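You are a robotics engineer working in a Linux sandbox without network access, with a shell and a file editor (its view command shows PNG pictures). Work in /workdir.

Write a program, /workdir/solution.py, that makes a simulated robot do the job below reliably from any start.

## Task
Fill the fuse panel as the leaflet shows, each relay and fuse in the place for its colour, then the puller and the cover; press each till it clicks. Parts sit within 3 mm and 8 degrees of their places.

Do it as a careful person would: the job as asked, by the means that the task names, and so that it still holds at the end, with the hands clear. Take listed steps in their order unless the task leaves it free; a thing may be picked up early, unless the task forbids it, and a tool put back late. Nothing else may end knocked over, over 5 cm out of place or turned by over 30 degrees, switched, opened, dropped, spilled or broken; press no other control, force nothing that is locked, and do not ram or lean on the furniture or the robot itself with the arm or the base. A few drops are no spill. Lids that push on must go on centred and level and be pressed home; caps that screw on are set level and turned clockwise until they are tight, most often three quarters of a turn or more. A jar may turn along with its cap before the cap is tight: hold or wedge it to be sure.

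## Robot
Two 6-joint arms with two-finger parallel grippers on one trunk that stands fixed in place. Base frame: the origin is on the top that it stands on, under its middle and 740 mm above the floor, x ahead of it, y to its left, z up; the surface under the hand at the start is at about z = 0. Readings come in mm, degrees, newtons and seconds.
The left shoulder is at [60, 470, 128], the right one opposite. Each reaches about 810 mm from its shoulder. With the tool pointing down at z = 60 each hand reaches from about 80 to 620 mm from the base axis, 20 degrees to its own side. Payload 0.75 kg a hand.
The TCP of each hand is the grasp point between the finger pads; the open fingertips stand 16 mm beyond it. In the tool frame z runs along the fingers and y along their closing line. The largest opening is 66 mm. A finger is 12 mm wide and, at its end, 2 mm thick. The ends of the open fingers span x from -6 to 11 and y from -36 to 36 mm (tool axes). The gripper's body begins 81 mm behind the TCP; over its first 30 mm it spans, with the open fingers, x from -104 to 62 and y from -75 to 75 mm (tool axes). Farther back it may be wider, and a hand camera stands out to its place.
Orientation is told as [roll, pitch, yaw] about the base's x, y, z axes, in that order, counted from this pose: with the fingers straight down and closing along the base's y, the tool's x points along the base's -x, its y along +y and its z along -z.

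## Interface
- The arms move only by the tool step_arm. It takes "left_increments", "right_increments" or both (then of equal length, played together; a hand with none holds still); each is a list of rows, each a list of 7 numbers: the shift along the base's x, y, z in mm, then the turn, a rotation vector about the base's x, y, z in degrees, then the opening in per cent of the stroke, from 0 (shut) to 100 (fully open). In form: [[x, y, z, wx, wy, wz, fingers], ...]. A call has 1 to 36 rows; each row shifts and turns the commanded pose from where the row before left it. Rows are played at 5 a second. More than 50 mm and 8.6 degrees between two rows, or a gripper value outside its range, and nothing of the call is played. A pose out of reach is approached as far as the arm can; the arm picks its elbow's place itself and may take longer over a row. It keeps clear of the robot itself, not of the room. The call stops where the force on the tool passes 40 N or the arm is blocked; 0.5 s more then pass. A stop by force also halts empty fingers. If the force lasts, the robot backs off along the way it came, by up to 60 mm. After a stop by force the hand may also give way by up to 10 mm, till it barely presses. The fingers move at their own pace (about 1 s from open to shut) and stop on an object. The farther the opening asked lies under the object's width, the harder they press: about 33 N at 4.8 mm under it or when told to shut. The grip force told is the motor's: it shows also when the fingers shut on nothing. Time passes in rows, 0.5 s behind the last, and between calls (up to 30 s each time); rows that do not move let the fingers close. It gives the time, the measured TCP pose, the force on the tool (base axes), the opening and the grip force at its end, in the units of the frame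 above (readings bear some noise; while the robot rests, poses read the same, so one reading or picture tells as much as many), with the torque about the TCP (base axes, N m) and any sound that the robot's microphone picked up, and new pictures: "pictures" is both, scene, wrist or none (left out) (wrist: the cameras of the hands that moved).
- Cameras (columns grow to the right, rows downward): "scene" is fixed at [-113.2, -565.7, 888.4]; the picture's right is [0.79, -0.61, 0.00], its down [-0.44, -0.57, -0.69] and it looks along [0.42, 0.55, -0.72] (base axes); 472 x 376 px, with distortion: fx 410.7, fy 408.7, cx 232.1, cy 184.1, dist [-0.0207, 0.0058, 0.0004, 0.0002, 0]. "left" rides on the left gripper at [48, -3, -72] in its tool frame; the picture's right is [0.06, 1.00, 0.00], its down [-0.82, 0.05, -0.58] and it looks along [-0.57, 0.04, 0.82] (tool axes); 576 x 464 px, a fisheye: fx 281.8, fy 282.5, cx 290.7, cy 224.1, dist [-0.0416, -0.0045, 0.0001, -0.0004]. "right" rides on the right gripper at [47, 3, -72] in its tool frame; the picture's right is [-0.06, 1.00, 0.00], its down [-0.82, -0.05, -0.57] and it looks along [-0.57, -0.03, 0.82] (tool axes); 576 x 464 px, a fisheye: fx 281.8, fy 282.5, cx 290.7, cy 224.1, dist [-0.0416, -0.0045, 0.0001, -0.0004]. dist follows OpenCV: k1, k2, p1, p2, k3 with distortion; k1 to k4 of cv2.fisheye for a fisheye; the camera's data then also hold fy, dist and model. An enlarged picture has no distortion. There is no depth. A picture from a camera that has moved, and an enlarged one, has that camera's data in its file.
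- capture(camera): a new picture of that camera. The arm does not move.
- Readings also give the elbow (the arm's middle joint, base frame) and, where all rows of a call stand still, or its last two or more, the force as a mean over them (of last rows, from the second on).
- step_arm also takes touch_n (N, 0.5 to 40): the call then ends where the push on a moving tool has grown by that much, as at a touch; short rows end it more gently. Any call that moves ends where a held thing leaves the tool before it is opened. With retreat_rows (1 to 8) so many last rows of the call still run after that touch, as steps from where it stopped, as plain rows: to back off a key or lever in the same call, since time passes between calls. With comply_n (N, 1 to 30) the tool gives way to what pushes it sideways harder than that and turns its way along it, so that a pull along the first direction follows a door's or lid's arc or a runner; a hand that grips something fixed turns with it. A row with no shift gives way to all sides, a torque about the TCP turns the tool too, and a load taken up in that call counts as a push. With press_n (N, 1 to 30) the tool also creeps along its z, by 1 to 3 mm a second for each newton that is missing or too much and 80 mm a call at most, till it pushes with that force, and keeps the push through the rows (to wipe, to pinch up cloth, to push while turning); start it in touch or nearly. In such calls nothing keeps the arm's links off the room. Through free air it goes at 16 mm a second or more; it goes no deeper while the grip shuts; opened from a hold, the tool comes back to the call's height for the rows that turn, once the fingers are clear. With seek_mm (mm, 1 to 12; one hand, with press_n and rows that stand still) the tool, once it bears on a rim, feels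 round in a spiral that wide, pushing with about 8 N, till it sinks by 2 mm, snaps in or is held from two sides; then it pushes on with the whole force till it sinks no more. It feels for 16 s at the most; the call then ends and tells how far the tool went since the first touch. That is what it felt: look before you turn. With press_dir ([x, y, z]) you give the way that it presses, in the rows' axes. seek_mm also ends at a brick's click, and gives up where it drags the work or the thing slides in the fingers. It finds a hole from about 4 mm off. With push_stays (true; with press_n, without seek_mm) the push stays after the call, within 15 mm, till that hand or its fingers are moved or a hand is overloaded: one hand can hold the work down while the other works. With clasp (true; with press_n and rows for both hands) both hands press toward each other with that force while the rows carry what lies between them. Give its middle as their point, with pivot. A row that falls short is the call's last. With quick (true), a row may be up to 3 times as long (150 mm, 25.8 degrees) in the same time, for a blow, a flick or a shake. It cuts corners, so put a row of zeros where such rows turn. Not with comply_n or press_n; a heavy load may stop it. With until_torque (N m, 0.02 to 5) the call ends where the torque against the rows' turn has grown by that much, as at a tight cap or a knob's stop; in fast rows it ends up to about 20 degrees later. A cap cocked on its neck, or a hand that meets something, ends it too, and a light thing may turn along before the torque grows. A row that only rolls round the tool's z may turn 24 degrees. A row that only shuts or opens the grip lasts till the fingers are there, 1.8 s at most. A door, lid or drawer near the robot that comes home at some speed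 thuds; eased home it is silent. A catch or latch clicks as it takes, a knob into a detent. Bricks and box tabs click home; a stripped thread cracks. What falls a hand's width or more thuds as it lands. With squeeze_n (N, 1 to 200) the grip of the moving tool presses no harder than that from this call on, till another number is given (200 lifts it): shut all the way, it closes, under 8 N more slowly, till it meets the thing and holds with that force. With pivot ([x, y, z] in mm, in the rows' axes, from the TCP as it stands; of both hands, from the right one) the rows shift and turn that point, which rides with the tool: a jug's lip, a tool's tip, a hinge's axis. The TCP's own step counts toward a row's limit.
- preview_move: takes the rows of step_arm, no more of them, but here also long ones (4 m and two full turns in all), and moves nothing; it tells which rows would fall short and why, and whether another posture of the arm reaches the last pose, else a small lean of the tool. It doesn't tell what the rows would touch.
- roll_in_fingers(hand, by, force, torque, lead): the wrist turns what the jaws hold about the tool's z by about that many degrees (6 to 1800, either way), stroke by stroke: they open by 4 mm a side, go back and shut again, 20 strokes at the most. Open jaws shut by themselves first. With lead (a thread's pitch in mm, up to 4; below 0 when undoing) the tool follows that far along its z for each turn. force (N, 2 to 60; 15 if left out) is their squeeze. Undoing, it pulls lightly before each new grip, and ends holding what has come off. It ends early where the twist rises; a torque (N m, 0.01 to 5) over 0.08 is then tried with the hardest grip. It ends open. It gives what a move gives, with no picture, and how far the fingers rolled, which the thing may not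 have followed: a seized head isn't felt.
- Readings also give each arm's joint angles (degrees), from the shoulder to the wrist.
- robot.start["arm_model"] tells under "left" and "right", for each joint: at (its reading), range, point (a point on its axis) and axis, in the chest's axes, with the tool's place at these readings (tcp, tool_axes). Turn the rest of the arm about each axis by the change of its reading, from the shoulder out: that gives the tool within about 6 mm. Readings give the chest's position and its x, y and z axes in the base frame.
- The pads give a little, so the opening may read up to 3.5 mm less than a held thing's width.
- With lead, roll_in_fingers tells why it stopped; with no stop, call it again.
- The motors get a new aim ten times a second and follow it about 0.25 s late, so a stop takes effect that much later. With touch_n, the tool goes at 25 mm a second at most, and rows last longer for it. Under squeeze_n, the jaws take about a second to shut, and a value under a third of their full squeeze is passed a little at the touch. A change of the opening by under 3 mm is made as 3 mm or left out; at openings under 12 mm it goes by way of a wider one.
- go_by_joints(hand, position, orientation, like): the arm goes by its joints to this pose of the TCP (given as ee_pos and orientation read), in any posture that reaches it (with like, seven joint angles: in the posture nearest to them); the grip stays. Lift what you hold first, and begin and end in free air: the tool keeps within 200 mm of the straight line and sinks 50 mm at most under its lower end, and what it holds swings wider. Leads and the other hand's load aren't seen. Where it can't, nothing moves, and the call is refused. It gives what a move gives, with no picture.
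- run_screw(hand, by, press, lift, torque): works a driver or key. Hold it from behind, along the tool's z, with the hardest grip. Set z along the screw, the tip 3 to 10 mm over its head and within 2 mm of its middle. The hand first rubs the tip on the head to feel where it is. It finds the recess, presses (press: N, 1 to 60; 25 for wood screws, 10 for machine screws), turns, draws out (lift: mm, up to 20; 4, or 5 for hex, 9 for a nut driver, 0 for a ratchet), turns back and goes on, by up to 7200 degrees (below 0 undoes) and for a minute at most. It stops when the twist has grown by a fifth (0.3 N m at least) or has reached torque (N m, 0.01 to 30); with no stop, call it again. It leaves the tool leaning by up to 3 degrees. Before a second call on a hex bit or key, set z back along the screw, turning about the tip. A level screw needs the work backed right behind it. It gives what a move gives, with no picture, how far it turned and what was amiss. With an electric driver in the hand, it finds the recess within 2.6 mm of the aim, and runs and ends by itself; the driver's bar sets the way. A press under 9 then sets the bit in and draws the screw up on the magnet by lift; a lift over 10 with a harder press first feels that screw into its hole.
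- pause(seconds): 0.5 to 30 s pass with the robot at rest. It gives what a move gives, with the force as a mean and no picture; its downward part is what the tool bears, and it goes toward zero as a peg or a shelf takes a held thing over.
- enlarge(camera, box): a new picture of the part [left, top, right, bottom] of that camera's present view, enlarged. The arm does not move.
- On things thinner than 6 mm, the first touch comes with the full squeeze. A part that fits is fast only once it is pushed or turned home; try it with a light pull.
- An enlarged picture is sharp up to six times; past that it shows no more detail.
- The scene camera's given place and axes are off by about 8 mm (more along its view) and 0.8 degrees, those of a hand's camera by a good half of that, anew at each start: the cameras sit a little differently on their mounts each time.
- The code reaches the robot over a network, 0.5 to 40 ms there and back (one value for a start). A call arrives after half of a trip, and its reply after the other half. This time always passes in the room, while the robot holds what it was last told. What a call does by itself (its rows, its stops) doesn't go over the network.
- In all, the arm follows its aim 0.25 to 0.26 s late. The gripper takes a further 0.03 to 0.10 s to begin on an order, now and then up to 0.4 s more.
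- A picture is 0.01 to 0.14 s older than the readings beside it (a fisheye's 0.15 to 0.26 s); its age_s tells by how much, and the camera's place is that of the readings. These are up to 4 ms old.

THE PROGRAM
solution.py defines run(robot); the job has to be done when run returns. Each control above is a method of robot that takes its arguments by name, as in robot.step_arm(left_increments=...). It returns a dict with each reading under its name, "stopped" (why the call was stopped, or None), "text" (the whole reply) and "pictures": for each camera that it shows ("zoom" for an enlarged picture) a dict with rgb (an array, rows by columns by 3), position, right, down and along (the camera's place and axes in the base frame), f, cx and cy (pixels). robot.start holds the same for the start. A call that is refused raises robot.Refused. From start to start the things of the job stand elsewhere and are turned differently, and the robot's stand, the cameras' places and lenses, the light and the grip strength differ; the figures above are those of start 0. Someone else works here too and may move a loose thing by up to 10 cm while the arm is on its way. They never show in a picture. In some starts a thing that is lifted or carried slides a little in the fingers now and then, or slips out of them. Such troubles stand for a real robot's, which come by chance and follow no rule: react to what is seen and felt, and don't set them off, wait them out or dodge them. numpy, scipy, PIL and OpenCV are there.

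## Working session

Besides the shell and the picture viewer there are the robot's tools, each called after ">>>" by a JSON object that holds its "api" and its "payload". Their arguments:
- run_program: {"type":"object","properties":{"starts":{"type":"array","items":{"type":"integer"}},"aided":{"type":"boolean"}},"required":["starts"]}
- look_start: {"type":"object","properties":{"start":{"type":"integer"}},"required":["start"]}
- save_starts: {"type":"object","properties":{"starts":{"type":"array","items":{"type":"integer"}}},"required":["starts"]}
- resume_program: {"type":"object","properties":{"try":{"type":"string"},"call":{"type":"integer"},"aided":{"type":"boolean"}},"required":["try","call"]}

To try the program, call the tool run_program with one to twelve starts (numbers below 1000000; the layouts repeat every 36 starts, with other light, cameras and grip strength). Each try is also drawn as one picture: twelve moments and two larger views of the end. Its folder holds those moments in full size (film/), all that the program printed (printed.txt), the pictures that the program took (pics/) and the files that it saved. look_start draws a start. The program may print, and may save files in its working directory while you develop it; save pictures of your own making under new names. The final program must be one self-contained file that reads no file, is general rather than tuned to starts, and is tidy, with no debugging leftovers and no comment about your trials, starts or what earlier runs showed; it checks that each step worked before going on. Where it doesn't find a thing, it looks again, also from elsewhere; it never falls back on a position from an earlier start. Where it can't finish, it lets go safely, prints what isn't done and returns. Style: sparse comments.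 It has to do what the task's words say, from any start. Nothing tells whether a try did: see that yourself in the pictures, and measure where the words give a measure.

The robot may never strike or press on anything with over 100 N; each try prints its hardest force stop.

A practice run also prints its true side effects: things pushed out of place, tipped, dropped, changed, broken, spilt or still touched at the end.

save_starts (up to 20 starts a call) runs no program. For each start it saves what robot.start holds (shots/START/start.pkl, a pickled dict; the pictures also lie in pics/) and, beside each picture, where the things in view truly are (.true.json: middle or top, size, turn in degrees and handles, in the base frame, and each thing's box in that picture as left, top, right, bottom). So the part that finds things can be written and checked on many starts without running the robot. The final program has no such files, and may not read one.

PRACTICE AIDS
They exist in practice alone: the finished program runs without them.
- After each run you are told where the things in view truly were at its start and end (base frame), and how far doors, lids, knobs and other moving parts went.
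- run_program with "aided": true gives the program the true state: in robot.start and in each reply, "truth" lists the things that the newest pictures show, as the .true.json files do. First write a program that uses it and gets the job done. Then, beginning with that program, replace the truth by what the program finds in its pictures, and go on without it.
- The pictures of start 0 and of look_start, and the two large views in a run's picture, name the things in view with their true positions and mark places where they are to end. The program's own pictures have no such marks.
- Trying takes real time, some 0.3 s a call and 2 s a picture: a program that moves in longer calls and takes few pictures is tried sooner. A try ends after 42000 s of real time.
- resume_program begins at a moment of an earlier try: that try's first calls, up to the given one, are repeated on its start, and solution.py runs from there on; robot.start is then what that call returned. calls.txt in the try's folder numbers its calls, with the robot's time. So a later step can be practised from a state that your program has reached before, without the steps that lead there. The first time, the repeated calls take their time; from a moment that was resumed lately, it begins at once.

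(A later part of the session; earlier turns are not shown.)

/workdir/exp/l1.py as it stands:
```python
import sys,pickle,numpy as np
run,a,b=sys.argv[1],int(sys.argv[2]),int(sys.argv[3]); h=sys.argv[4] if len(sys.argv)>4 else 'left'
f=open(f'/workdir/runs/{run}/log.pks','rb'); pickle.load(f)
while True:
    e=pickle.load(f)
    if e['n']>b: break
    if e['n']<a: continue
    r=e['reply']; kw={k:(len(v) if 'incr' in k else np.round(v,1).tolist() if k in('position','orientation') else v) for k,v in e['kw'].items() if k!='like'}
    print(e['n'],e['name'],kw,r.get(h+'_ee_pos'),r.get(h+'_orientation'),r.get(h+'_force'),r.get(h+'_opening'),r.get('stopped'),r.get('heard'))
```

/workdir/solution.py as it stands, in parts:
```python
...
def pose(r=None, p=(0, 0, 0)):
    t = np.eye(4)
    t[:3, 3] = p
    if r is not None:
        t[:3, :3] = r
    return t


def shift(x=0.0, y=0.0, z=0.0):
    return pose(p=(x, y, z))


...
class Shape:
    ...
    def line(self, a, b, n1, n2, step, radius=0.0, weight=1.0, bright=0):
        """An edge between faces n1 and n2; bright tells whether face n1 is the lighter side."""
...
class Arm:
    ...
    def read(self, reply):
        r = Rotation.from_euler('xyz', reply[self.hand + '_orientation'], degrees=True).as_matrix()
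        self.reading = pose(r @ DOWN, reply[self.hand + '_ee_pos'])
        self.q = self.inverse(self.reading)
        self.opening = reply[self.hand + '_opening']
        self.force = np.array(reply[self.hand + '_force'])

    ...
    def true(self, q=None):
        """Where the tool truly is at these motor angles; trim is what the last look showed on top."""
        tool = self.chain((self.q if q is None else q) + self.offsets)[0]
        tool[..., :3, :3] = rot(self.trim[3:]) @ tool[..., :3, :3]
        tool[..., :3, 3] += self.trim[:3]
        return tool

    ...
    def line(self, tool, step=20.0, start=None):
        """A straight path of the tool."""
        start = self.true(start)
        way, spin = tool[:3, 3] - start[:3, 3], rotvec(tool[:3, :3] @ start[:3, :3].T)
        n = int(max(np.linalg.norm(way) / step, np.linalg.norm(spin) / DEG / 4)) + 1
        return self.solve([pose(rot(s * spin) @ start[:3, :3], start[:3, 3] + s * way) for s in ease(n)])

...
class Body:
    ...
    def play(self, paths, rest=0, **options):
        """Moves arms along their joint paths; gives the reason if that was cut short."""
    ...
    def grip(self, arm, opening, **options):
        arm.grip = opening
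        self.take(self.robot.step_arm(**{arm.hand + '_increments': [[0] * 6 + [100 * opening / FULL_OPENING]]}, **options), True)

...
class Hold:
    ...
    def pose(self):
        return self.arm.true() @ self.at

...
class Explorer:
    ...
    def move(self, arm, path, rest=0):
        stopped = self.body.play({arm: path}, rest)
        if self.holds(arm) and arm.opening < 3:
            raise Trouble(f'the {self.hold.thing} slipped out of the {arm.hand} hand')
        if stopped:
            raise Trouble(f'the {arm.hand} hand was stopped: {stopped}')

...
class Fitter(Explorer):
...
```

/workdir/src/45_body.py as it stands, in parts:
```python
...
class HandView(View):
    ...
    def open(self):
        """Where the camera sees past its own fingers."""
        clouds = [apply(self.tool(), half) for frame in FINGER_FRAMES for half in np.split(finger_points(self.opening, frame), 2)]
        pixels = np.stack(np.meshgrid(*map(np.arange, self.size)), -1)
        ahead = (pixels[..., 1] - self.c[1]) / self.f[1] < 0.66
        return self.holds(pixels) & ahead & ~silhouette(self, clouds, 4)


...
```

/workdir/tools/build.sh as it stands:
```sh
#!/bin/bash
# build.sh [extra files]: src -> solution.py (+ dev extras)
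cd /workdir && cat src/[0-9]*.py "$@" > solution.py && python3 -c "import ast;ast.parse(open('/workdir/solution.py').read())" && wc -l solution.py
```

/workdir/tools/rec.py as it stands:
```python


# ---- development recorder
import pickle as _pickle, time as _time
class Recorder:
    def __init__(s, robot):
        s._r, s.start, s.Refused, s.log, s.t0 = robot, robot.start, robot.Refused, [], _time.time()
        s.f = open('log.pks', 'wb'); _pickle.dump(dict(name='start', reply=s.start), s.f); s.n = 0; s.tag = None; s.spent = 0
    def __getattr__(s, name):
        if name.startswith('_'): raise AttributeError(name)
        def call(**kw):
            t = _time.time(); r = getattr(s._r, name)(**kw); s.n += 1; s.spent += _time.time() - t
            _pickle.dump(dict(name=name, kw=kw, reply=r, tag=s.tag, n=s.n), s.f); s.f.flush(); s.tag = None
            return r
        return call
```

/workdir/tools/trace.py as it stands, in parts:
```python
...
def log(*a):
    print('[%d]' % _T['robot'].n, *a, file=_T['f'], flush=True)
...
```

```bash
cd /workdir && sed -n '/^\[730\]   plug/,/^\[802\]/p' runs/025_start17/trace.txt | grep -E "sight|line_up|push 6" | cut -c1-110; python3 exp/l1.py 025_start17 735 746 right | cut -c1-230; python3 - <<'EOF'
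import re,glob,numpy as np
np.set_printoptions(precision=1,suppress=True,linewidth=160)
num=lambda s:[float(x) for x in re.findall(r'-?\d+\.?\d*',s)]
R=[]
for f in sorted(glob.glob('/workdir/runs/02[4-9]_*/trace.txt')):
    for l in open(f):
        if 'INSTALL' in l: k=int(l.split()[2])
        if 'push 6' in l: R.append([k,*num(l.split('[')[2])[:3]])
R=np.array(R)
for name,m in (('cube',R[:,0]<3),('slim',(R[:,0]>2)&(R[:,0]<5)),('fuse',(R[:,0]>4)&(R[:,0]<13)),('puller',R[:,0]==13),('cover',R[:,0]==14)): print(name,m.sum(),np.percentile(np.abs(R[m,1:3]),[50,90,100],axis=0).T.ravel(),np.percentile(R[m,3],[0,10,50,90,100]))
EOF
```

```text
[734]     fit sight right 0.77 n402 [ 0.6 -0.1  0.4 -0.4 -0.2  0.1]
[742]     line_up [ 0.1 -0.6  0.5]
[744]     fit sight right 0.76 n380 [-0.  -0.3 -0.3 -0.  -0.1 -0. ]
[746]     push 6 [-1.   2.9 11.4  1.  -0.2  0.4] [-5.3 -8.7  6.7] [] 
[752]     fit sight right 0.76 n393 [ 0.6 -0.5 -0.2 -0.4 -0.1  0.1]
[760]     line_up [ 0.   0.5 -1. ]
[762]     fit sight right 0.77 n390 [-0.   0.2  0.2  0.1 -0.1 -0.1]
[766]     line_up [ 0.3 -0.2  0.4]
[768]     fit sight right 0.77 n385 [ 0.1 -0.  -0.   0.  -0.   0.1]
[772]     line_up [ 0.2  0.2 -0.1]
[774]     push 6 [ 2.   0.7 11.2  0.8 -0.3 -0. ] [-3.7 -6.7  8.2] [] 
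[780]     fit sight right 0.76 n405 [ 0.6 -0.3 -0.  -0.4 -0.2  0. ]
[784]     line_up [-0.5  0.6  0. ]
[786]     fit sight right 0.79 n400 [ 0.2 -0.1 -0.1 -0.  -0.   0.1]
[788]     push 6 [-0.7  0.8 10.5  0.2 -0.  -0.1] [-4.2 -9.4 11.7] [] 
[794]     fit sight right 0.76 n396 [ 0.6 -0.5 -0.4 -0.4 -0.1  0.1]
[798]     line_up [ 0.5 -0.  -0.6]
[800]     fit sight right 0.78 n395 [ 0.3  0.2  0.5  0.1 -0.1 -0. ]
[802]     push 6 [-0.7 -1.3 -1.1 -0.   0.3 -0. ] [3.8 6.1 5.4] [] 
735 step_arm {'right_increments': 1} [342.4, 46.7, 86.5] [1.4, 7.9, -88.6] [-8.4, -13.9, -1.9] 12.0 None None
736 go_by_joints {'hand': 'right', 'position': [340.4, 51.7, 106.1], 'orientation': [4.4, 9.9, -86.0]} [341.7, 48.3, 81.7] [2.9, 7.9, -87.0] [9.5, 15.8, 0.6] 12.0 None None
737 step_arm {'right_increments': 1} [342.1, 46.5, 86.9] [1.5, 8.2, -88.6] [-5.8, -10.8, -2.1] 12.0 None None
738 go_by_joints {'hand': 'right', 'position': [340.6, 51.8, 109.4], 'orientation': [4.4, 10.1, -86.0]} [342.0, 48.7, 84.7] [3.0, 8.2, -87.1] [8.9, 15.3, 1.4] 12.0 None None
739 step_arm {'right_increments': 1} [343.5, 47.6, 91.3] [1.8, 8.4, -88.6] [-8.4, -14.5, -2.6] 12.0 None None
740 go_by_joints {'hand': 'right', 'position': [340.7, 51.8, 111.2], 'orientation': [4.4, 10.2, -86.1]} [342.8, 48.7, 86.7] [2.7, 8.3, -87.2] [8.5, 14.4, 0.3] 12.0 None None
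741 step_arm {'right_increments': 1} [341.6, 46.6, 88.8] [1.5, 8.3, -88.7] [-6.3, -11.5, -2.8] 12.0 None None
742 go_by_joints {'hand': 'right', 'position': [340.4, 51.8, 112.0], 'orientation': [4.5, 10.2, -86.0]} [341.6, 49.0, 87.8] [3.0, 8.2, -87.2] [9.0, 16.8, 1.3] 12.0 None None
743 pause {'seconds': 0.5} [341.3, 49.1, 87.9] [3.1, 8.2, -87.1] [9.1, 15.2, 0.9] 12.0 None None
744 capture {'camera': 'right'} None None None None None None
745 step_arm {'right_increments': 7} [341.2, 50.6, 81.7] [3.0, 9.6, -86.5] [2.6, 5.6, 13.4] 12.0 None None
746 step_arm {'right_increments': 2} [341.0, 50.8, 81.8] [3.2, 9.3, -86.6] [-5.3, -8.7, 6.7] 12.0 None None
cube 53 [0.2 0.4 0.8 0.6 0.8 1.1] [4.7 5.  5.5 6.1 6.3]
slim 40 [0.5 0.8 3.4 0.1 0.6 1.9] [ 4.6  4.8  5.4 10.9 14.3]
fuse 137 [0.5 1.  1.3 0.3 0.8 1.6] [ 3.3  4.4  5.3  6.2 13.5]
puller 21 [0.3 0.7 2.  0.3 0.8 2.9] [-1.1  0.9  2.1 11.4 12.9]
cover 16 [0.2 0.6 0.6 0.4 0.8 0.8] [0.4 0.8 0.9 1.2 1.6]
```

```bash
cd /workdir && cat > tools/fault.py <<'EOF'


# ---- development fault injection
import os as _os, sys as _sys
_FAULTS = {36: {0: 'meet', 3: 'above', 5: 'above', 7: 'lift', 13: 'lift'}, 37: {4: 'taker', 6: 'carry', 9: 'meet', 13: 'above'},
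           38: {2: 'meet', 5: 'taker', 10: 'above', 14: 'lift'}, 40: {0: 'above', 8: 'carry', 13: 'carry'},
           41: {3: 'carry', 12: 'above', 14: 'carry'}, 42: {1: 'carry', 2: 'carry', 11: 'above', 14: 'above'}}
_F = dict(_FAULTS.get(int(_os.getcwd().split('start')[-1]) if 'start' in _os.getcwd() else -1, {}))
_lih = Fitter.look_in_hand
def _look(self, *a, **k):
    fr = _sys._getframe(1); who = fr.f_code.co_name; n = len(self.scene.seated); want = _F.get(n); arm = self.hold.arm
    phase = {'pick': 'lift', 'plug_in': 'above'}.get(who) or ('taker' if 'done' in fr.f_locals else 'meet')
    if want and phase == want.replace('carry', 'above'):
        del _F[n]
        if want == 'carry': self.move(arm, arm.line(shift(-15, -10, 45) @ arm.true()))
        log('  FAULT', want, self.hold.pose()[:3, 3])
        self.body.grip(arm, min(66, arm.opening + 14)); self.body.play({arm: [arm.q]}, rest=3); self.body.grip(arm, 0)
        if arm.opening > 3: log('  FAULT: still held', arm.opening)
        self.move(arm, [arm.q], rest=1)
    return _lih(self, *a, **k)
Fitter.look_in_hand = _look
EOF
cp -r src exp/src_027 && tools/build.sh tools/rec.py tools/trace.py tools/fault.py && python3 -c "import ast;ast.parse(open('solution.py').read())"
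```

```text
2270 solution.py
```

>>> {"api": "run_program", "payload": {"starts": [36,37,38,40,41,42]}}

```text
start 36: the program ran to its end; ended at 894 s after 609 calls; force stops 0; side effects: none; picture: runs/027_start36/film.png
truly, at the start (base frame, mm): cube relay middle [358.0, -74.0, 14.0], turned -9.0 degrees; cube relay middle [184.0, 73.0, 14.0], turned -81.0 degrees; cube relay middle [375.0, -183.0, 14.0], turned 4.0 degrees; slim relay middle [447.0, -8.0, 8.0], turned -70.0 degrees; slim relay middle [445.0, 68.0, 8.0], turned -119.0 degrees; maxi fuse middle [194.0, 184.0, 4.0], turned 137.0 degrees; maxi fuse middle [208.0, 126.0, 4.0], turned -42.0 degrees; maxi fuse middle [458.0, 130.0, 4.0], turned 3.0 degrees; maxi fuse middle [221.0, 449.0, 4.0], turned -51.0 degrees; maxi fuse middle [232.0, 249.0, 4.0], turned -95.0 degrees; maxi fuse middle [489.0, 226.0, 4.0], turned 23.0 degrees; maxi fuse middle [131.0, 237.0, 4.0], turned -169.0 degrees; maxi fuse middle [459.0, 345.0, 4.0], turned -113.0 degrees; fuse puller middle [266.0, -118.0, 25.0], turned -93.0 degrees; panel cover middle [362.0, 532.0, 38.0], turned 74.0 degrees; relay carrier middle [212.0, -89.0, 8.0], turned -93.0 degrees
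truly, at the end (base frame, mm): cube relay middle [343.0, 207.0, 52.0], turned -89.0 degrees; cube relay middle [343.0, 168.0, 53.0], turned -89.0 degrees; cube relay middle [343.0, 129.0, 52.0], turned -89.0 degrees; slim relay middle [343.0, 97.0, 52.0], turned -90.0 degrees; slim relay middle [343.0, 72.0, 52.0], turned -89.0 degrees; maxi fuse middle [289.0, 211.0, 60.0], turned -90.0 degrees; maxi fuse middle [208.0, 126.0, 4.0], turned -42.0 degrees; maxi fuse middle [458.0, 130.0, 4.0], turned 3.0 degrees; maxi fuse middle [221.0, 449.0, 4.0], turned -51.0 degrees; maxi fuse middle [232.0, 249.0, 4.0], turned -95.0 degrees; maxi fuse middle [489.0, 226.0, 4.0], turned 23.0 degrees; maxi fuse middle [189.0, 28.0, 4.0], turned 180.0 degrees; maxi fuse middle [459.0, 345.0, 4.0], turned -113.0 degrees; fuse puller middle [266.0, -118.0, 25.0], turned -93.0 degrees; panel cover middle [362.0, 532.0, 38.0], turned 74.0 degrees; filter element middle [255.0, -320.0, 31.0], turned -90.0 degrees
black cube: the black cube slipped out of the right hand
purple slim: the purple slim slipped out of the left hand
purple slim: the fingers missed it
orange fuse: the orange fuse slipped out of the left hand
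Giving up: the orange fuse would not go in. Not done: orange fuse, yellow fuse, blue fuse, green fuse, red fuse, yellow fuse, orange fuse, green fuse, white puller, clear cover

start 37: the program ran to its end; ended at 513 s after 404 calls; force stops 5, the hardest at 41 N; side effects: none; picture: runs/027_start37/film.png
truly, at the start (base frame, mm): cube relay middle [145.0, 16.0, 14.0], turned 170.0 degrees; cube relay middle [477.0, -198.0, 14.0], turned 157.0 degrees; cube relay middle [473.0, 138.0, 14.0], turned 45.0 degrees; slim relay middle [455.0, -277.0, 8.0], turned 27.0 degrees; slim relay middle [226.0, 158.0, 8.0], turned -117.0 degrees; maxi fuse middle [198.0, 23.0, 4.0], turned -167.0 degrees; maxi fuse middle [170.0, 340.0, 4.0], turned -22.0 degrees; maxi fuse middle [466.0, -111.0, 4.0], turned -60.0 degrees; maxi fuse middle [450.0, 49.0, 4.0], turned -119.0 degrees; maxi fuse middle [121.0, 115.0, 4.0], turned -133.0 degrees; maxi fuse middle [449.0, 229.0, 4.0], turned -94.0 degrees; maxi fuse middle [77.0, 74.0, 4.0], turned -15.0 degrees; maxi fuse middle [272.0, 184.0, 4.0], turned -179.0 degrees; fuse puller middle [389.0, -199.0, 25.0], turned -90.0 degrees; panel cover middle [366.0, 440.0, 38.0], turned 138.0 degrees; spare fuse middle [325.0, 218.0, 21.0], turned -90.0 degrees
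truly, at the end (base frame, mm): cube relay middle [190.0, -46.0, 14.0], turned 90.0 degrees; cube relay middle [477.0, -198.0, 14.0], turned 157.0 degrees; cube relay middle [470.0, 139.0, 14.0], turned 41.0 degrees; slim relay middle [455.0, -277.0, 8.0], turned 27.0 degrees; slim relay middle [226.0, 158.0, 8.0], turned -117.0 degrees; maxi fuse middle [198.0, 23.0, 4.0], turned -167.0 degrees; maxi fuse middle [170.0, 340.0, 4.0], turned -22.0 degrees; maxi fuse middle [466.0, -111.0, 4.0], turned -60.0 degrees; maxi fuse middle [450.0, 49.0, 4.0], turned -119.0 degrees; maxi fuse middle [121.0, 115.0, 4.0], turned -133.0 degrees; maxi fuse middle [449.0, 229.0, 4.0], turned -94.0 degrees; maxi fuse middle [77.0, 74.0, 4.0], turned -15.0 degrees; maxi fuse middle [272.0, 184.0, 4.0], turned -179.0 degrees; fuse puller middle [389.0, -199.0, 25.0], turned -90.0 degrees; panel cover middle [366.0, 440.0, 38.0], turned 138.0 degrees; filter element middle [255.0, -420.0, 31.0], turned -90.0 degrees
black cube: it did not click
black cube: it did not click
black cube: it did not click
black cube: something is in the way of the left hand
black cube: it does not lie as expected
Giving up: the black cube would not go in. Not done: black cube, grey cube, black cube, purple slim, teal slim, orange fuse, yellow fuse, blue fuse, green fuse, red fuse, yellow fuse, orange fuse, green fuse, white puller, clear cover

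start 38: the program ran to its end; ended at 419 s after 259 calls; force stops 0; side effects: none; picture: runs/027_start38/film.png
truly, at the start (base frame, mm): cube relay middle [455.0, 125.0, 14.0], turned 84.0 degrees; cube relay middle [117.0, -114.0, 14.0], turned -141.0 degrees; cube relay middle [139.0, -178.0, 14.0], turned -139.0 degrees; slim relay middle [153.0, -3.0, 8.0], turned -163.0 degrees; slim relay middle [470.0, -264.0, 8.0], turned 170.0 degrees; maxi fuse middle [383.0, 350.0, 4.0], turned -69.0 degrees; maxi fuse middle [429.0, -21.0, 4.0], turned -102.0 degrees; maxi fuse middle [456.0, 207.0, 4.0], turned 56.0 degrees; maxi fuse middle [430.0, 46.0, 4.0], turned -151.0 degrees; maxi fuse middle [180.0, 320.0, 4.0], turned 100.0 degrees; maxi fuse middle [331.0, 348.0, 4.0], turned 9.0 degrees; maxi fuse middle [153.0, 46.0, 4.0], turned -11.0 degrees; maxi fuse middle [485.0, 289.0, 4.0], turned 26.0 degrees; fuse puller middle [381.0, -206.0, 25.0], turned -90.0 degrees; panel cover middle [327.0, 481.0, 38.0], turned -179.0 degrees; spare fuse middle [325.0, 218.0, 21.0], turned -90.0 degrees
truly, at the end (base frame, mm): cube relay middle [-37.0, 99.0, 14.0], turned -126.0 degrees; cube relay middle [343.0, 68.0, 53.0], turned -89.0 degrees; cube relay middle [343.0, 107.0, 53.0], turned -89.0 degrees; slim relay middle [153.0, -3.0, 8.0], turned -163.0 degrees; slim relay middle [470.0, -264.0, 8.0], turned 170.0 degrees; maxi fuse middle [383.0, 350.0, 4.0], turned -69.0 degrees; maxi fuse middle [429.0, -21.0, 4.0], turned -102.0 degrees; maxi fuse middle [456.0, 207.0, 4.0], turned 56.0 degrees; maxi fuse middle [430.0, 46.0, 4.0], turned -151.0 degrees; maxi fuse middle [180.0, 320.0, 4.0], turned 100.0 degrees; maxi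 fuse middle [331.0, 348.0, 4.0], turned 9.0 degrees; maxi fuse middle [153.0, 46.0, 4.0], turned -11.0 degrees; maxi fuse middle [485.0, 289.0, 4.0], turned 26.0 degrees; fuse puller middle [381.0, -206.0, 25.0], turned -90.0 degrees; panel cover middle [327.0, 481.0, 38.0], turned -179.0 degrees; filter element middle [255.0, -420.0, 31.0], turned -90.0 degrees
black cube: the black cube slipped out of the right hand
Giving up: not all things are to be found. Not done: black cube, purple slim, teal slim, orange fuse, yellow fuse, blue fuse, green fuse, red fuse, yellow fuse, orange fuse, green fuse, white puller, clear cover

start 40: the program ran to its end; ended at 424 s after 271 calls; force stops 0; side effects: none; picture: runs/027_start40/film.png
truly, at the start (base frame, mm): cube relay middle [157.0, -281.0, 14.0], turned -149.0 degrees; cube relay middle [429.0, -272.0, 14.0], turned -167.0 degrees; cube relay middle [188.0, 161.0, 14.0], turned -107.0 degrees; slim relay middle [453.0, -209.0, 8.0], turned -117.0 degrees; slim relay middle [419.0, 101.0, 8.0], turned 0.0 degrees; maxi fuse middle [369.0, 177.0, 7.0], turned 89.0 degrees; maxi fuse middle [147.0, 3.0, 4.0], turned -164.0 degrees; maxi fuse middle [479.0, 124.0, 4.0], turned 102.0 degrees; maxi fuse middle [442.0, 233.0, 4.0], turned -19.0 degrees; maxi fuse middle [441.0, -6.0, 4.0], turned 132.0 degrees; maxi fuse middle [473.0, 169.0, 4.0], turned -44.0 degrees; maxi fuse middle [465.0, 279.0, 4.0], turned -100.0 degrees; maxi fuse middle [138.0, 84.0, 4.0], turned -16.0 degrees; fuse puller middle [386.0, -238.0, 25.0], turned -84.0 degrees; panel cover middle [471.0, 438.0, 38.0], turned -86.0 degrees; spare fuse middle [325.0, 218.0, 21.0], turned -90.0 degrees
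truly, at the end (base frame, mm): cube relay middle [299.0, 184.0, 19.0], turned 77.0 degrees; cube relay middle [429.0, -272.0, 14.0], turned -167.0 degrees; cube relay middle [177.0, -65.0, 14.0], turned -178.0 degrees; slim relay middle [453.0, -209.0, 8.0], turned -117.0 degrees; slim relay middle [419.0, 101.0, 8.0], turned 0.0 degrees; maxi fuse middle [369.0, 177.0, 7.0], turned 89.0 degrees; maxi fuse middle [147.0, 3.0, 4.0], turned -164.0 degrees; maxi fuse middle [479.0, 124.0, 4.0], turned 102.0 degrees; maxi fuse middle [442.0, 233.0, 4.0], turned -19.0 degrees; maxi fuse middle [441.0, -6.0, 4.0], turned 132.0 degrees; maxi fuse middle [473.0, 169.0, 4.0], turned -44.0 degrees; maxi fuse middle [465.0, 279.0, 4.0], turned -100.0 degrees; maxi fuse middle [138.0, 84.0, 4.0], turned -16.0 degrees; fuse puller middle [386.0, -238.0, 25.0], turned -84.0 degrees; panel cover middle [471.0, 438.0, 38.0], turned -86.0 degrees; filter element middle [255.0, -420.0, 31.0], turned -90.0 degrees
black cube: the black cube slipped out of the left hand
black cube: it does not lie as expected
Giving up: the black cube would not go in. Not done: black cube, grey cube, black cube, purple slim, teal slim, orange fuse, yellow fuse, blue fuse, green fuse, red fuse, yellow fuse, orange fuse, green fuse, white puller, clear cover

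start 41: the program ran to its end; ended at 1510 s after 971 calls; force stops 0; side effects: none; picture: runs/027_start41/film.png
truly, at the start (base frame, mm): cube relay middle [465.0, -88.0, 14.0], turned 46.0 degrees; cube relay middle [200.0, 151.0, 14.0], turned 94.0 degrees; cube relay middle [323.0, -98.0, 19.0], turned -90.0 degrees; slim relay middle [155.0, -253.0, 8.0], turned 12.0 degrees; slim relay middle [152.0, 14.0, 8.0], turned -70.0 degrees; maxi fuse middle [401.0, 98.0, 4.0], turned 110.0 degrees; maxi fuse middle [329.0, 158.0, 12.0], turned 90.0 degrees; maxi fuse middle [482.0, 93.0, 4.0], turned 83.0 degrees; maxi fuse middle [447.0, 183.0, 4.0], turned -95.0 degrees; maxi fuse middle [220.0, -3.0, 4.0], turned -82.0 degrees; maxi fuse middle [470.0, -21.0, 4.0], turned 118.0 degrees; maxi fuse middle [189.0, 292.0, 4.0], turned 49.0 degrees; maxi fuse middle [512.0, 250.0, 4.0], turned -108.0 degrees; fuse puller middle [434.0, -247.0, 25.0], turned -91.0 degrees; panel cover middle [384.0, 448.0, 38.0], turned -141.0 degrees; spare fuse middle [325.0, 218.0, 21.0], turned -90.0 degrees
truly, at the end (base frame, mm): cube relay middle [343.0, 29.0, 53.0], turned -90.0 degrees; cube relay middle [343.0, 68.0, 53.0], turned -91.0 degrees; cube relay middle [343.0, 107.0, 53.0], turned -90.0 degrees; slim relay middle [343.0, -3.0, 53.0], turned -90.0 degrees; slim relay middle [343.0, -28.0, 52.0], turned -90.0 degrees; maxi fuse middle [289.0, -20.0, 50.0], turned -90.0 degrees; maxi fuse middle [289.0, 2.0, 50.0], turned 90.0 degrees; maxi fuse middle [289.0, 68.0, 50.0], turned 90.0 degrees; maxi fuse middle [288.0, -34.0, 58.0], turned 90.0 degrees; maxi fuse middle [289.0, 24.0, 50.0], turned 90.0 degrees; maxi fuse middle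 [289.0, 90.0, 50.0], turned -90.0 degrees; maxi fuse middle [289.0, 112.0, 50.0], turned 90.0 degrees; maxi fuse middle [289.0, 46.0, 50.0], turned -90.0 degrees; fuse puller middle [434.0, -247.0, 25.0], turned -91.0 degrees; panel cover middle [384.0, 448.0, 38.0], turned -141.0 degrees; filter element middle [255.0, -420.0, 31.0], turned -90.0 degrees
grey cube: it does not lie as expected
purple slim: the purple slim slipped out of the left hand
purple slim: it does not lie as expected
purple slim: it does not lie as expected
purple slim: it does not lie as expected
purple slim: the fingers missed it
purple slim: the fingers missed it
purple slim: there is no way to take it
green fuse: the green fuse slipped out of the right hand
Giving up: not all things are to be found. Not done: green fuse, white puller, clear cover

start 42: the program ran to its end; ended at 326 s after 220 calls; force stops 0; side effects: none; picture: runs/027_start42/film.png
truly, at the start (base frame, mm): cube relay middle [223.0, 16.0, 14.0], turned 178.0 degrees; cube relay middle [465.0, -14.0, 14.0], turned 89.0 degrees; cube relay middle [94.0, 3.0, 14.0], turned -114.0 degrees; slim relay middle [149.0, 60.0, 8.0], turned -108.0 degrees; slim relay middle [137.0, -96.0, 8.0], turned 88.0 degrees; maxi fuse middle [156.0, 147.0, 4.0], turned -35.0 degrees; maxi fuse middle [445.0, 285.0, 4.0], turned -78.0 degrees; maxi fuse middle [429.0, 50.0, 4.0], turned -136.0 degrees; maxi fuse middle [440.0, 233.0, 4.0], turned 115.0 degrees; maxi fuse middle [326.0, 214.0, 9.0], turned 90.0 degrees; maxi fuse middle [154.0, 358.0, 4.0], turned -33.0 degrees; maxi fuse middle [397.0, 233.0, 4.0], turned 164.0 degrees; maxi fuse middle [436.0, 139.0, 4.0], turned 104.0 degrees; fuse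 puller middle [366.0, -149.0, 25.0], turned -78.0 degrees; panel cover middle [388.0, 494.0, 38.0], turned 54.0 degrees; relay carrier middle [306.0, -134.0, 8.0], turned -78.0 degrees
truly, at the end (base frame, mm): cube relay middle [223.0, 16.0, 14.0], turned 178.0 degrees; cube relay middle [316.0, 124.0, 56.0], turned -57.0 degrees; cube relay middle [343.0, 157.0, 52.0], turned -89.0 degrees; slim relay middle [149.0, 60.0, 8.0], turned -108.0 degrees; slim relay middle [137.0, -96.0, 8.0], turned 88.0 degrees; maxi fuse middle [156.0, 147.0, 4.0], turned -35.0 degrees; maxi fuse middle [445.0, 285.0, 4.0], turned -78.0 degrees; maxi fuse middle [429.0, 50.0, 4.0], turned -136.0 degrees; maxi fuse middle [440.0, 233.0, 4.0], turned 115.0 degrees; maxi fuse middle [326.0, 214.0, 9.0], turned 90.0 degrees; maxi fuse middle [154.0, 358.0, 4.0], turned -33.0 degrees; maxi fuse middle [397.0, 233.0, 4.0], turned 164.0 degrees; maxi fuse middle [436.0, 139.0, 4.0], turned 104.0 degrees; fuse puller middle [366.0, -149.0, 25.0], turned -78.0 degrees; panel cover middle [388.0, 494.0, 38.0], turned 54.0 degrees; filter element middle [255.0, -370.0, 31.0], turned -90.0 degrees
grey cube: the grey cube slipped out of the left hand
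Giving up: not all things are to be found. Not done: grey cube, black cube, purple slim, teal slim, orange fuse, yellow fuse, blue fuse, green fuse, red fuse, yellow fuse, orange fuse, green fuse, white puller, clear cover
```

```bash
cd /workdir; ls; ls runs | tail -20; wc -l src/*; cat runs/027_start37/trace.txt | cut -c1-220 | head -150
```

```text
exp
pics
runs
shots
solution.py
src
start0
tools
v
024_start8
024_start9
025_start12
025_start14
025_start17
025_start18
025_start19
025_start9
026_start15
026_start16
026_start39
026_start46
026_start48
026_start54
027_start36
027_start37
027_start38
027_start40
027_start41
027_start42
   109 src/10_math.py
   263 src/20_fit.py
   135 src/30_shapes.py
   157 src/40_arm.py
   117 src/45_body.py
   112 src/50_scene.py
   146 src/55_map.py
   370 src/60_find.py
    55 src/70_plan.py
   221 src/75_grasp.py
   160 src/80_job.py
   314 src/90_work.py
  2159 total
[18]     fit sight left 0.95 n301 [ -3.1 -16.  -13.2   1.6  -0.6  -0.3]
[18]     fit sight right 0.94 n683 [-1.3  0.5 -2.8  0.1  2.2  0. ]
[18]     fit sight right 0.86 n464 [-1.4  1.6 -4.   0.4  2.3  0. ]
[18]     fit sight left 0.96 n688 [ 1.5  0.7  2.9  1.9 -2.5 -0.2]
[18]     fit sight left 0.93 n557 [-1.5  0.2  9.7  0.8 -3.1 -0.1]
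[21]     fit sight left 0.94 n641 [-1.3 -2.3  0.6 -0.3  0.4 -0. ]
[23]     fit sight left 0.97 n716 [-2.  -0.8  0.1 -0.1  0.4 -0. ]
[25]     fit sight left 0.93 n657 [-2.1 -2.   0.4 -0.1  0.8 -0.3]
[28]     fit sight right 0.92 n638 [ 1.5  0.3 -1.2 -0.3  0.1  0.1]
[30]     fit sight right 0.98 n708 [ 0.9 -0.  -0.6 -0.2  0.2 -0.1]
[32]     fit sight right 0.94 n647 [ 0.2 -0.  -1.1 -0.5  0.6  0.1]
[34] survey 11 [316.   32.6   0.   -0.   -0.    0.2] [array([ 1.4, -0.3,  0.6, -4.2, -0.4,  0.3]), array([ 1.1, -0.1,  0.3, -3. , -0.7,  0.4])] carriers [array([ 334.5, -175.7]), array([325. , 249.4])] cover [364.6 439. 
[34] INSTALL 0 ('cube', 'black', 28, 72.5) t=57 real=64 wait=44
[34]   examine black?[152, 13, 20]0.94
[36]     fit sight left 0.92 n595 [-0.9 -0.5  1.  -0.1  0.4  0.1]
[37]     seen orange[205, 22, 4]0.95 black[152, 13, 14]0.88
[37]   pick black[152, 13, 14]0.88 right axis 1 open+10 tilt 0 skew 0
[40]     fit behold right 0.82 n148 [ 0.7  0.8 -0.1 -0.1  0.1 -0.2]
[44]     line_up [ 0.3  0.5 -0.4]
[46]     grip right 0.0 26.9 33.4 [-0.3  3.2  5.1]
[48]     fit look_in_hand right 0.76 n159 [-0.6 -0.   0.1 -0.3 -0.   0. ]
[48]   hand over at [210.   0. 120.]
[50]     fit look_in_hand right 0.86 n191 [-0.1 -0.   0.  -0.   0.1 -0.1]
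[53]     fit hand_over left 0.90 n165 [-1.6  0.7  0.2  0.3 -0.1  0.6]
[59]     line_up [-1.6  1.4  0.7]
[61]     grip left 0.0 26.9 33.2 [-1.6  5.9  0.2]
[66]     fit look_in_hand left 0.88 n186 [ 0.1 -0.2  0.8  0.   0.2  0.2]
[66]     stripe 180 0.05
[66]   plug in left axis 0 depth 11.8 yaw 90
[68]     fit look_in_hand left 0.92 n194 [0.  0.2 0.5 0.6 0.2 0. ]
[68]     stripe 90 0.00
[69]     fit sight left 0.91 n295 [-0.9 -1.4 -0.3 -0.1  0.1 -0.1]
[75]     line_up [ 0.1  0.2 -0.6]
[77]     fit sight left 0.91 n302 [-0.3  0.2  0.2  0.   0.   0. ]
[79]     push 6 [ 1.2 -0.4  0.3  0.  -0.1  0.1] [ 3.1 -3.   5.4] [] 
[80]     push 12 [ 1.2 -0.5  0.4 -0.5  0.2  0.2] [ 4.3 -4.7 12.5] [] 
[81]     push 19 [ 1.1 -0.6  0.4 -0.6  0.2  0.2] [ 5.1 -4.4 17.3] [] 
[82]     push 26 [ 1.1 -0.6  0.4 -0.6  0.3  0.2] [ 3.3 -0.2 20.9] [] 
[83]     push 32 [ 0.7 -0.9  0.1 -1.   0.8  0.7] [ 3.5 -1.  27.4] [] 
[84]     push 38 [ 0.7 -1.   0.1 -1.1  1.   0.8] [ 4.  -2.6 33.5] [] 
[86]     STOPPED stopped in row 2 (left hand): the force on the tool passed its limit at 40 N (the readings are from after the stop); the commanded pose is now the measured one
[86]     push 44 [ 1.2 -0.7 -0.3 -1.3  1.2  1.1] [ 0.9 -0.4  0.2] [] stopped in row 2 (left hand): the force on the tool passed its limit at 40 N (the readings are from after the stop); the commanded pose is now the meas
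[87]     push 0 [ 1.2 -0.7 -0.2 -1.3  1.1  1.1] [0.1 0.5 0.9] [] 
[88]     fit look_in_hand left 0.90 n189 [ 0.4  0.5 -0.   1.7 -1.4 -0.3]
[88]     stripe 0 0.00
[90]   press home
[91]     fit behold left 0.90 n190 [ 1.4  0.4 -1.1  1.2  0.2  0.2]
[92]     grip left 0.0 0.0 26.1 [ 1.4  1.1 -3.8]
[94]     line_up [-0.8 -0.5 -0.1]
[96]     push 6 [ 2.1 -1.6 23.8  1.2 -1.5  0.8] [-1.6  2.3 14.3] [] 
[97]     push 12 [ 2.1 -1.4 23.8  1.2 -1.5  0.8] [ 0.8  0.1 22.6] [] 
[98]     push 0 [ 2.1 -1.7 23.9  1.  -1.4  0.9] [ 1.7 -2.5  4.2] [] 
[101]     fit behold left 0.87 n183 [ 2.1 -0.2 -1.4  0.9 -0.   0.6]
[102]     grip left 0.0 0.0 25.0 [-1.   0.3 -3.6]
[104]     line_up [-0.5 -0.8 -0.3]
[106]     push 6 [ 2.4 -3.6 24.1  1.2 -1.5  0.6] [-0.6  0.5 17.3] [] 
[107]     push 12 [ 2.  -3.1 23.9  0.8 -1.3  1. ] [-1.6  1.7 20.2] [] 
[108]     push 0 [ 2.1 -3.  24.1  0.7 -1.2  1.1] [ 2.4 -2.6  3.5] [] 
[111]     fit behold left 0.87 n159 [ 2.8 -2.3 -2.1  0.1  0.6  0. ]
[111] TROUBLE it did not click
[111]   recover
[113]   pick black[344, 105, 59]0.87 left axis 0 open+10 tilt 0 skew 0
[115]     fit behold left 0.86 n150 [ 3.  -1.4 -1.9 -0.1  0.1 -0. ]
[117]     line_up [ 0.1  0.9 -0.2]
[119]     grip left 0.0 26.9 32.9 [ 2.7 -4.1  6. ]
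[121]     fit look_in_hand left 0.96 n201 [ 0.2 -0.9  2.1  0.4 -0.4  0.2]
[121]     stripe 0 0.00
[121]   plug in left axis 0 depth 13.1 yaw 90
[123]     fit look_in_hand left 0.94 n198 [ 0.1  0.1  0.2 -0.1  0.1  0.2]
[123]     stripe 90 0.03
[124]     fit sight left 0.91 n305 [-1.1 -1.5 -0.  -0.2  0.1 -0. ]
[126]     line_up [ 0.  -0.2  0.4]
[128]     fit sight left 0.92 n307 [-0.2  0.2 -0.1  0.1 -0.   0. ]
[130]     push 6 [-1.9 -0.9  0.1 -0.3  0.3  0.1] [-0.2 -0.9  3.4] [] 
[131]     push 12 [-2.  -1.   0.1 -0.3  0.3  0.1] [ 0.  -0.7 10.6] [] 
[132]     push 19 [-2.1 -1.1  0.1 -0.4  0.3  0.1] [ 3.1 -3.4 17.5] [] 
[133]     push 26 [-2.3 -1.4 -0.1 -0.6  0.5  0.3] [ 2.8 -1.5 23.5] [] 
[134]     push 32 [-2.3 -1.5 -0.4 -0.8  0.7  0.5] [ 4.4 -3.3 30.1] [] 
[135]     push 38 [-2.4 -1.6 -0.5 -1.   1.   0.8] [ 3.1 -2.3 33.7] [] 
[137]     STOPPED stopped in row 2 (left hand): the force on the tool passed its limit at 40 N (the readings are from after the stop); the commanded pose is now the measured one
[137]     push 44 [-2.  -1.  -0.8 -1.3  1.3  0.9] [-0.4  1.6 -0.6] [] stopped in row 2 (left hand): the force on the tool passed its limit at 40 N (the readings are from after the stop); the commanded pose is now the mea
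[138]     push 0 [-1.9 -0.8 -0.8 -1.2  1.3  0.9] [1.  0.4 0.5] [] 
[139]     fit look_in_hand left 0.93 n196 [ 0.4  0.6  0.7  1.6 -1.3 -0.7]
[139]     stripe 180 0.05
[141]   press home
[142]     fit behold left 0.86 n182 [-1.7  0.2 -1.1  1.   0.3  0. ]
[143]     grip left 0.0 0.0 25.6 [-0.8  1.  -2.7]
[145]     line_up [ 0.3  0.  -0.4]
[147]     push 6 [ 0.5 -2.3 26.   0.9 -2.4  0.1] [-3.5  6.  14.6] [] 
[148]     push 12 [ 0.4 -2.5 25.9  0.7 -2.2  0.4] [-2.7  6.3 18.5] [] 
[149]     push 0 [ 0.8 -1.2 26.   0.9 -2.2  0.3] [ 0.4  0.1 -0.9] [] 
[152]     fit behold left 0.89 n188 [-0.2 -1.3 -1.7  0.6  0.1  0. ]
[153]     grip left 0.0 0.0 25.5 [-0.4  1.1 -4. ]
[155]     line_up [0.3 0.9 0.3]
[157]     push 6 [ 1.6 -4.  26.   0.6 -2.3  0.3] [-2.6  3.3 15.3] [] 
[158]     push 12 [ 1.5 -4.1 26.1  0.4 -2.1  0.4] [-3.9  5.4 19.2] [] 
[159]     push 0 [ 1.6 -3.1 26.   0.6 -2.1  0.4] [-3.9  7.  -1.8] [] 
[162]     fit behold left 0.89 n169 [ 0.3 -2.9 -0.5 -1.   0.6 -0.1]
[162] TROUBLE it did not click
[162]   recover
[164]   pick black[344, 105, 59]0.89 left axis 0 open+10 tilt 0 skew 0
[167]     fit behold left 0.88 n142 [ 0.1 -1.7 -0.9  0.7 -0.   0. ]
[169]     line_up [-0.2  1.1 -0.4]
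[171]     grip left 0.0 26.9 33.4 [-0.2 -1.6  4.1]
[173]     fit look_in_hand left 0.89 n179 [-0.   0.  -0.  -0.5 -0.1  0. ]
[173]     stripe 0 0.26
[173]   plug in left axis 1 depth 11.0 yaw 0
[175]     fit look_in_hand left 0.88 n181 [-0.1  0.3  0.2  0.6 -0.2  0.4]
[175]     stripe 0 0.25
[176]     fit sight left 0.92 n422 [-0.1 -0.6 -0.2 -0.  -0.2  0. ]
[180]     line_up [0.2 0.2 0.1]
[182]     fit sight left 0.92 n375 [-0.4 -0.  -0.1  0.1  0.  -0. ]
[184]     push 6 [ 0.2  0.6  0.3  0.2 -0.1  0.1] [-0.1  0.3  5.2] [] 
[185]     push 12 [ 0.2  0.5  0.5 -0.1  0.3  0.2] [ 0.7 -0.4 11.5] [] 
[186]     push 19 [-0.1  0.4  0.3 -0.2  0.3  0.2] [ 2.9 -1.5 18.3] [] 
[187]     push 26 [-0.4  0.1 -0.2 -0.7  0.6  0.6] [ 5.2 -2.7 24.2] [] 
[188]     push 32 [-0.5  0.  -0.3 -0.8  0.8  0.7] [ 2.7 -0.9 27.2] [] 
[189]     push 38 [-0.7 -0.1 -0.3 -1.   1.   0.9] [ 4.7 -1.8 34. ] [] 
[191]     STOPPED stopped in row 2 (left hand): the force on the tool passed its limit at 40 N (the readings are from after the stop); the commanded pose is now the measured one
[191]     push 44 [-0.3  0.1 -0.5 -1.2  1.3  1.2] [ 0.3  0.8 -0.1] [] stopped in row 2 (left hand): the force on the tool passed its limit at 40 N (the readings are from after the stop); the commanded pose is now the mea
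[192]     push 0 [-0.2  0.1 -0.5 -1.2  1.3  1.2] [-0.2  0.2  0.1] [] 
[193]     fit look_in_hand left 0.93 n194 [ 0.8  0.5  0.4  1.6 -2.  -0.3]
[193]     stripe 0 0.22
[195]   press home
[196]     fit behold left 0.91 n165 [ 0.4  0.9 -0.5 -0.4 -0.5  0.6]
[197]     grip left 0.0 0.0 26.2 [-0.1 -0.2 -3.4]
[201]     line_up [-0.8  0.  -0.1]
[203]     push 6 [ 3.6 -0.6 18.7  1.1 -3.1  1.2] [ 1.   0.2 11.4] [] 
[204]     push 12 [ 3.5 -0.7 18.6  0.8 -3.   1.4] [ 2.5 -0.3 15.6] [] 
[205]     push 19 [ 3.4 -0.8 18.6  0.7 -2.8  1.6] [ 2.5  2.3 21.4] [] 
[206]     push 26 [ 3.2 -1.  18.6  0.4 -2.3  1.9] [ 3.1 -0.5 28.3] [] 
[207]     push 32 [ 3.  -1.1 18.6  0.2 -2.1  2. ] [ 2.9  1.7 33.7] [] 
[208]     push 38 [ 3.1 -1.1 18.7  0.1 -2.   2.1] [ 2.9  2.2 38.4] [] 
[210]     STOPPED stopped in row 1 (left hand): the force on the tool passed its limit at 41 N (the readings are from after the stop); the commanded pose is now the measured one
[210]     push 44 [ 3.4 -0.8 18.7  0.1 -2.   2.2] [ 1.6 -1.1  1. ] [] stopped in row 1 (left hand): the force on the tool passed its limit at 41 N (the readings are from after the stop); the commanded pose is now the mea
[211]     push 0 [ 3.4 -0.8 18.8  0.1 -2.   2.2] [ 0.3 -1.6  1. ] [] 
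[214]     fit behold left 0.85 n150 [-2.2  3.6  0.9 -1.2  1.  -0.1]
[215]     grip left 0.0 0.0 0.0 [ 0.3  1.3 -3. ]
[217]     line_up [ 0.4 -0.6  1. ]
[219]     push 6 [-1.2  2.7 19.4  1.  -2.6  0.7] [-0.7  2.2 12.5] [] 
[220]     push 12 [-1.2  2.7 19.3  0.8 -2.5  0.9] [-1.2  3.  17.8] [] 
[221]     push 19 [-1.3  2.7 19.3  0.6 -2.2  1.2] [ 1.1  1.7 26.9] [] 
[222]     push 26 [-1.3  3.  19.3  0.4 -1.9  1.5] [-1.1  4.9 27.2] [] 
[223]     push 32 [-1.3  2.9 19.3  0.3 -1.7  1.7] [ 2.2  1.4 36.9] [] 
[225]     STOPPED stopped in row 2 (left hand): the force on the tool passed its limit at 40 N (the readings are from after the stop); the commanded pose is now the measured one
[225]     push 38 [-0.9  3.3 19.3  0.3 -1.7  1.8] [ 1.1 -1.8  1.1] [] stopped in row 2 (left hand): the force on the tool passed its limit at 40 N (the readings are from after the stop); the commanded pose is now the mea
[226]     push 0 [-0.9  3.3 19.3  0.3 -1.7  1.8] [ 1.6 -1.1  1. ] [] 
[229]     fit behold left 0.79 n150 [-2.1 -0.3 -2.   0.4  3.9 -0. ]
[229] TROUBLE it did not click
[229]   recover
```

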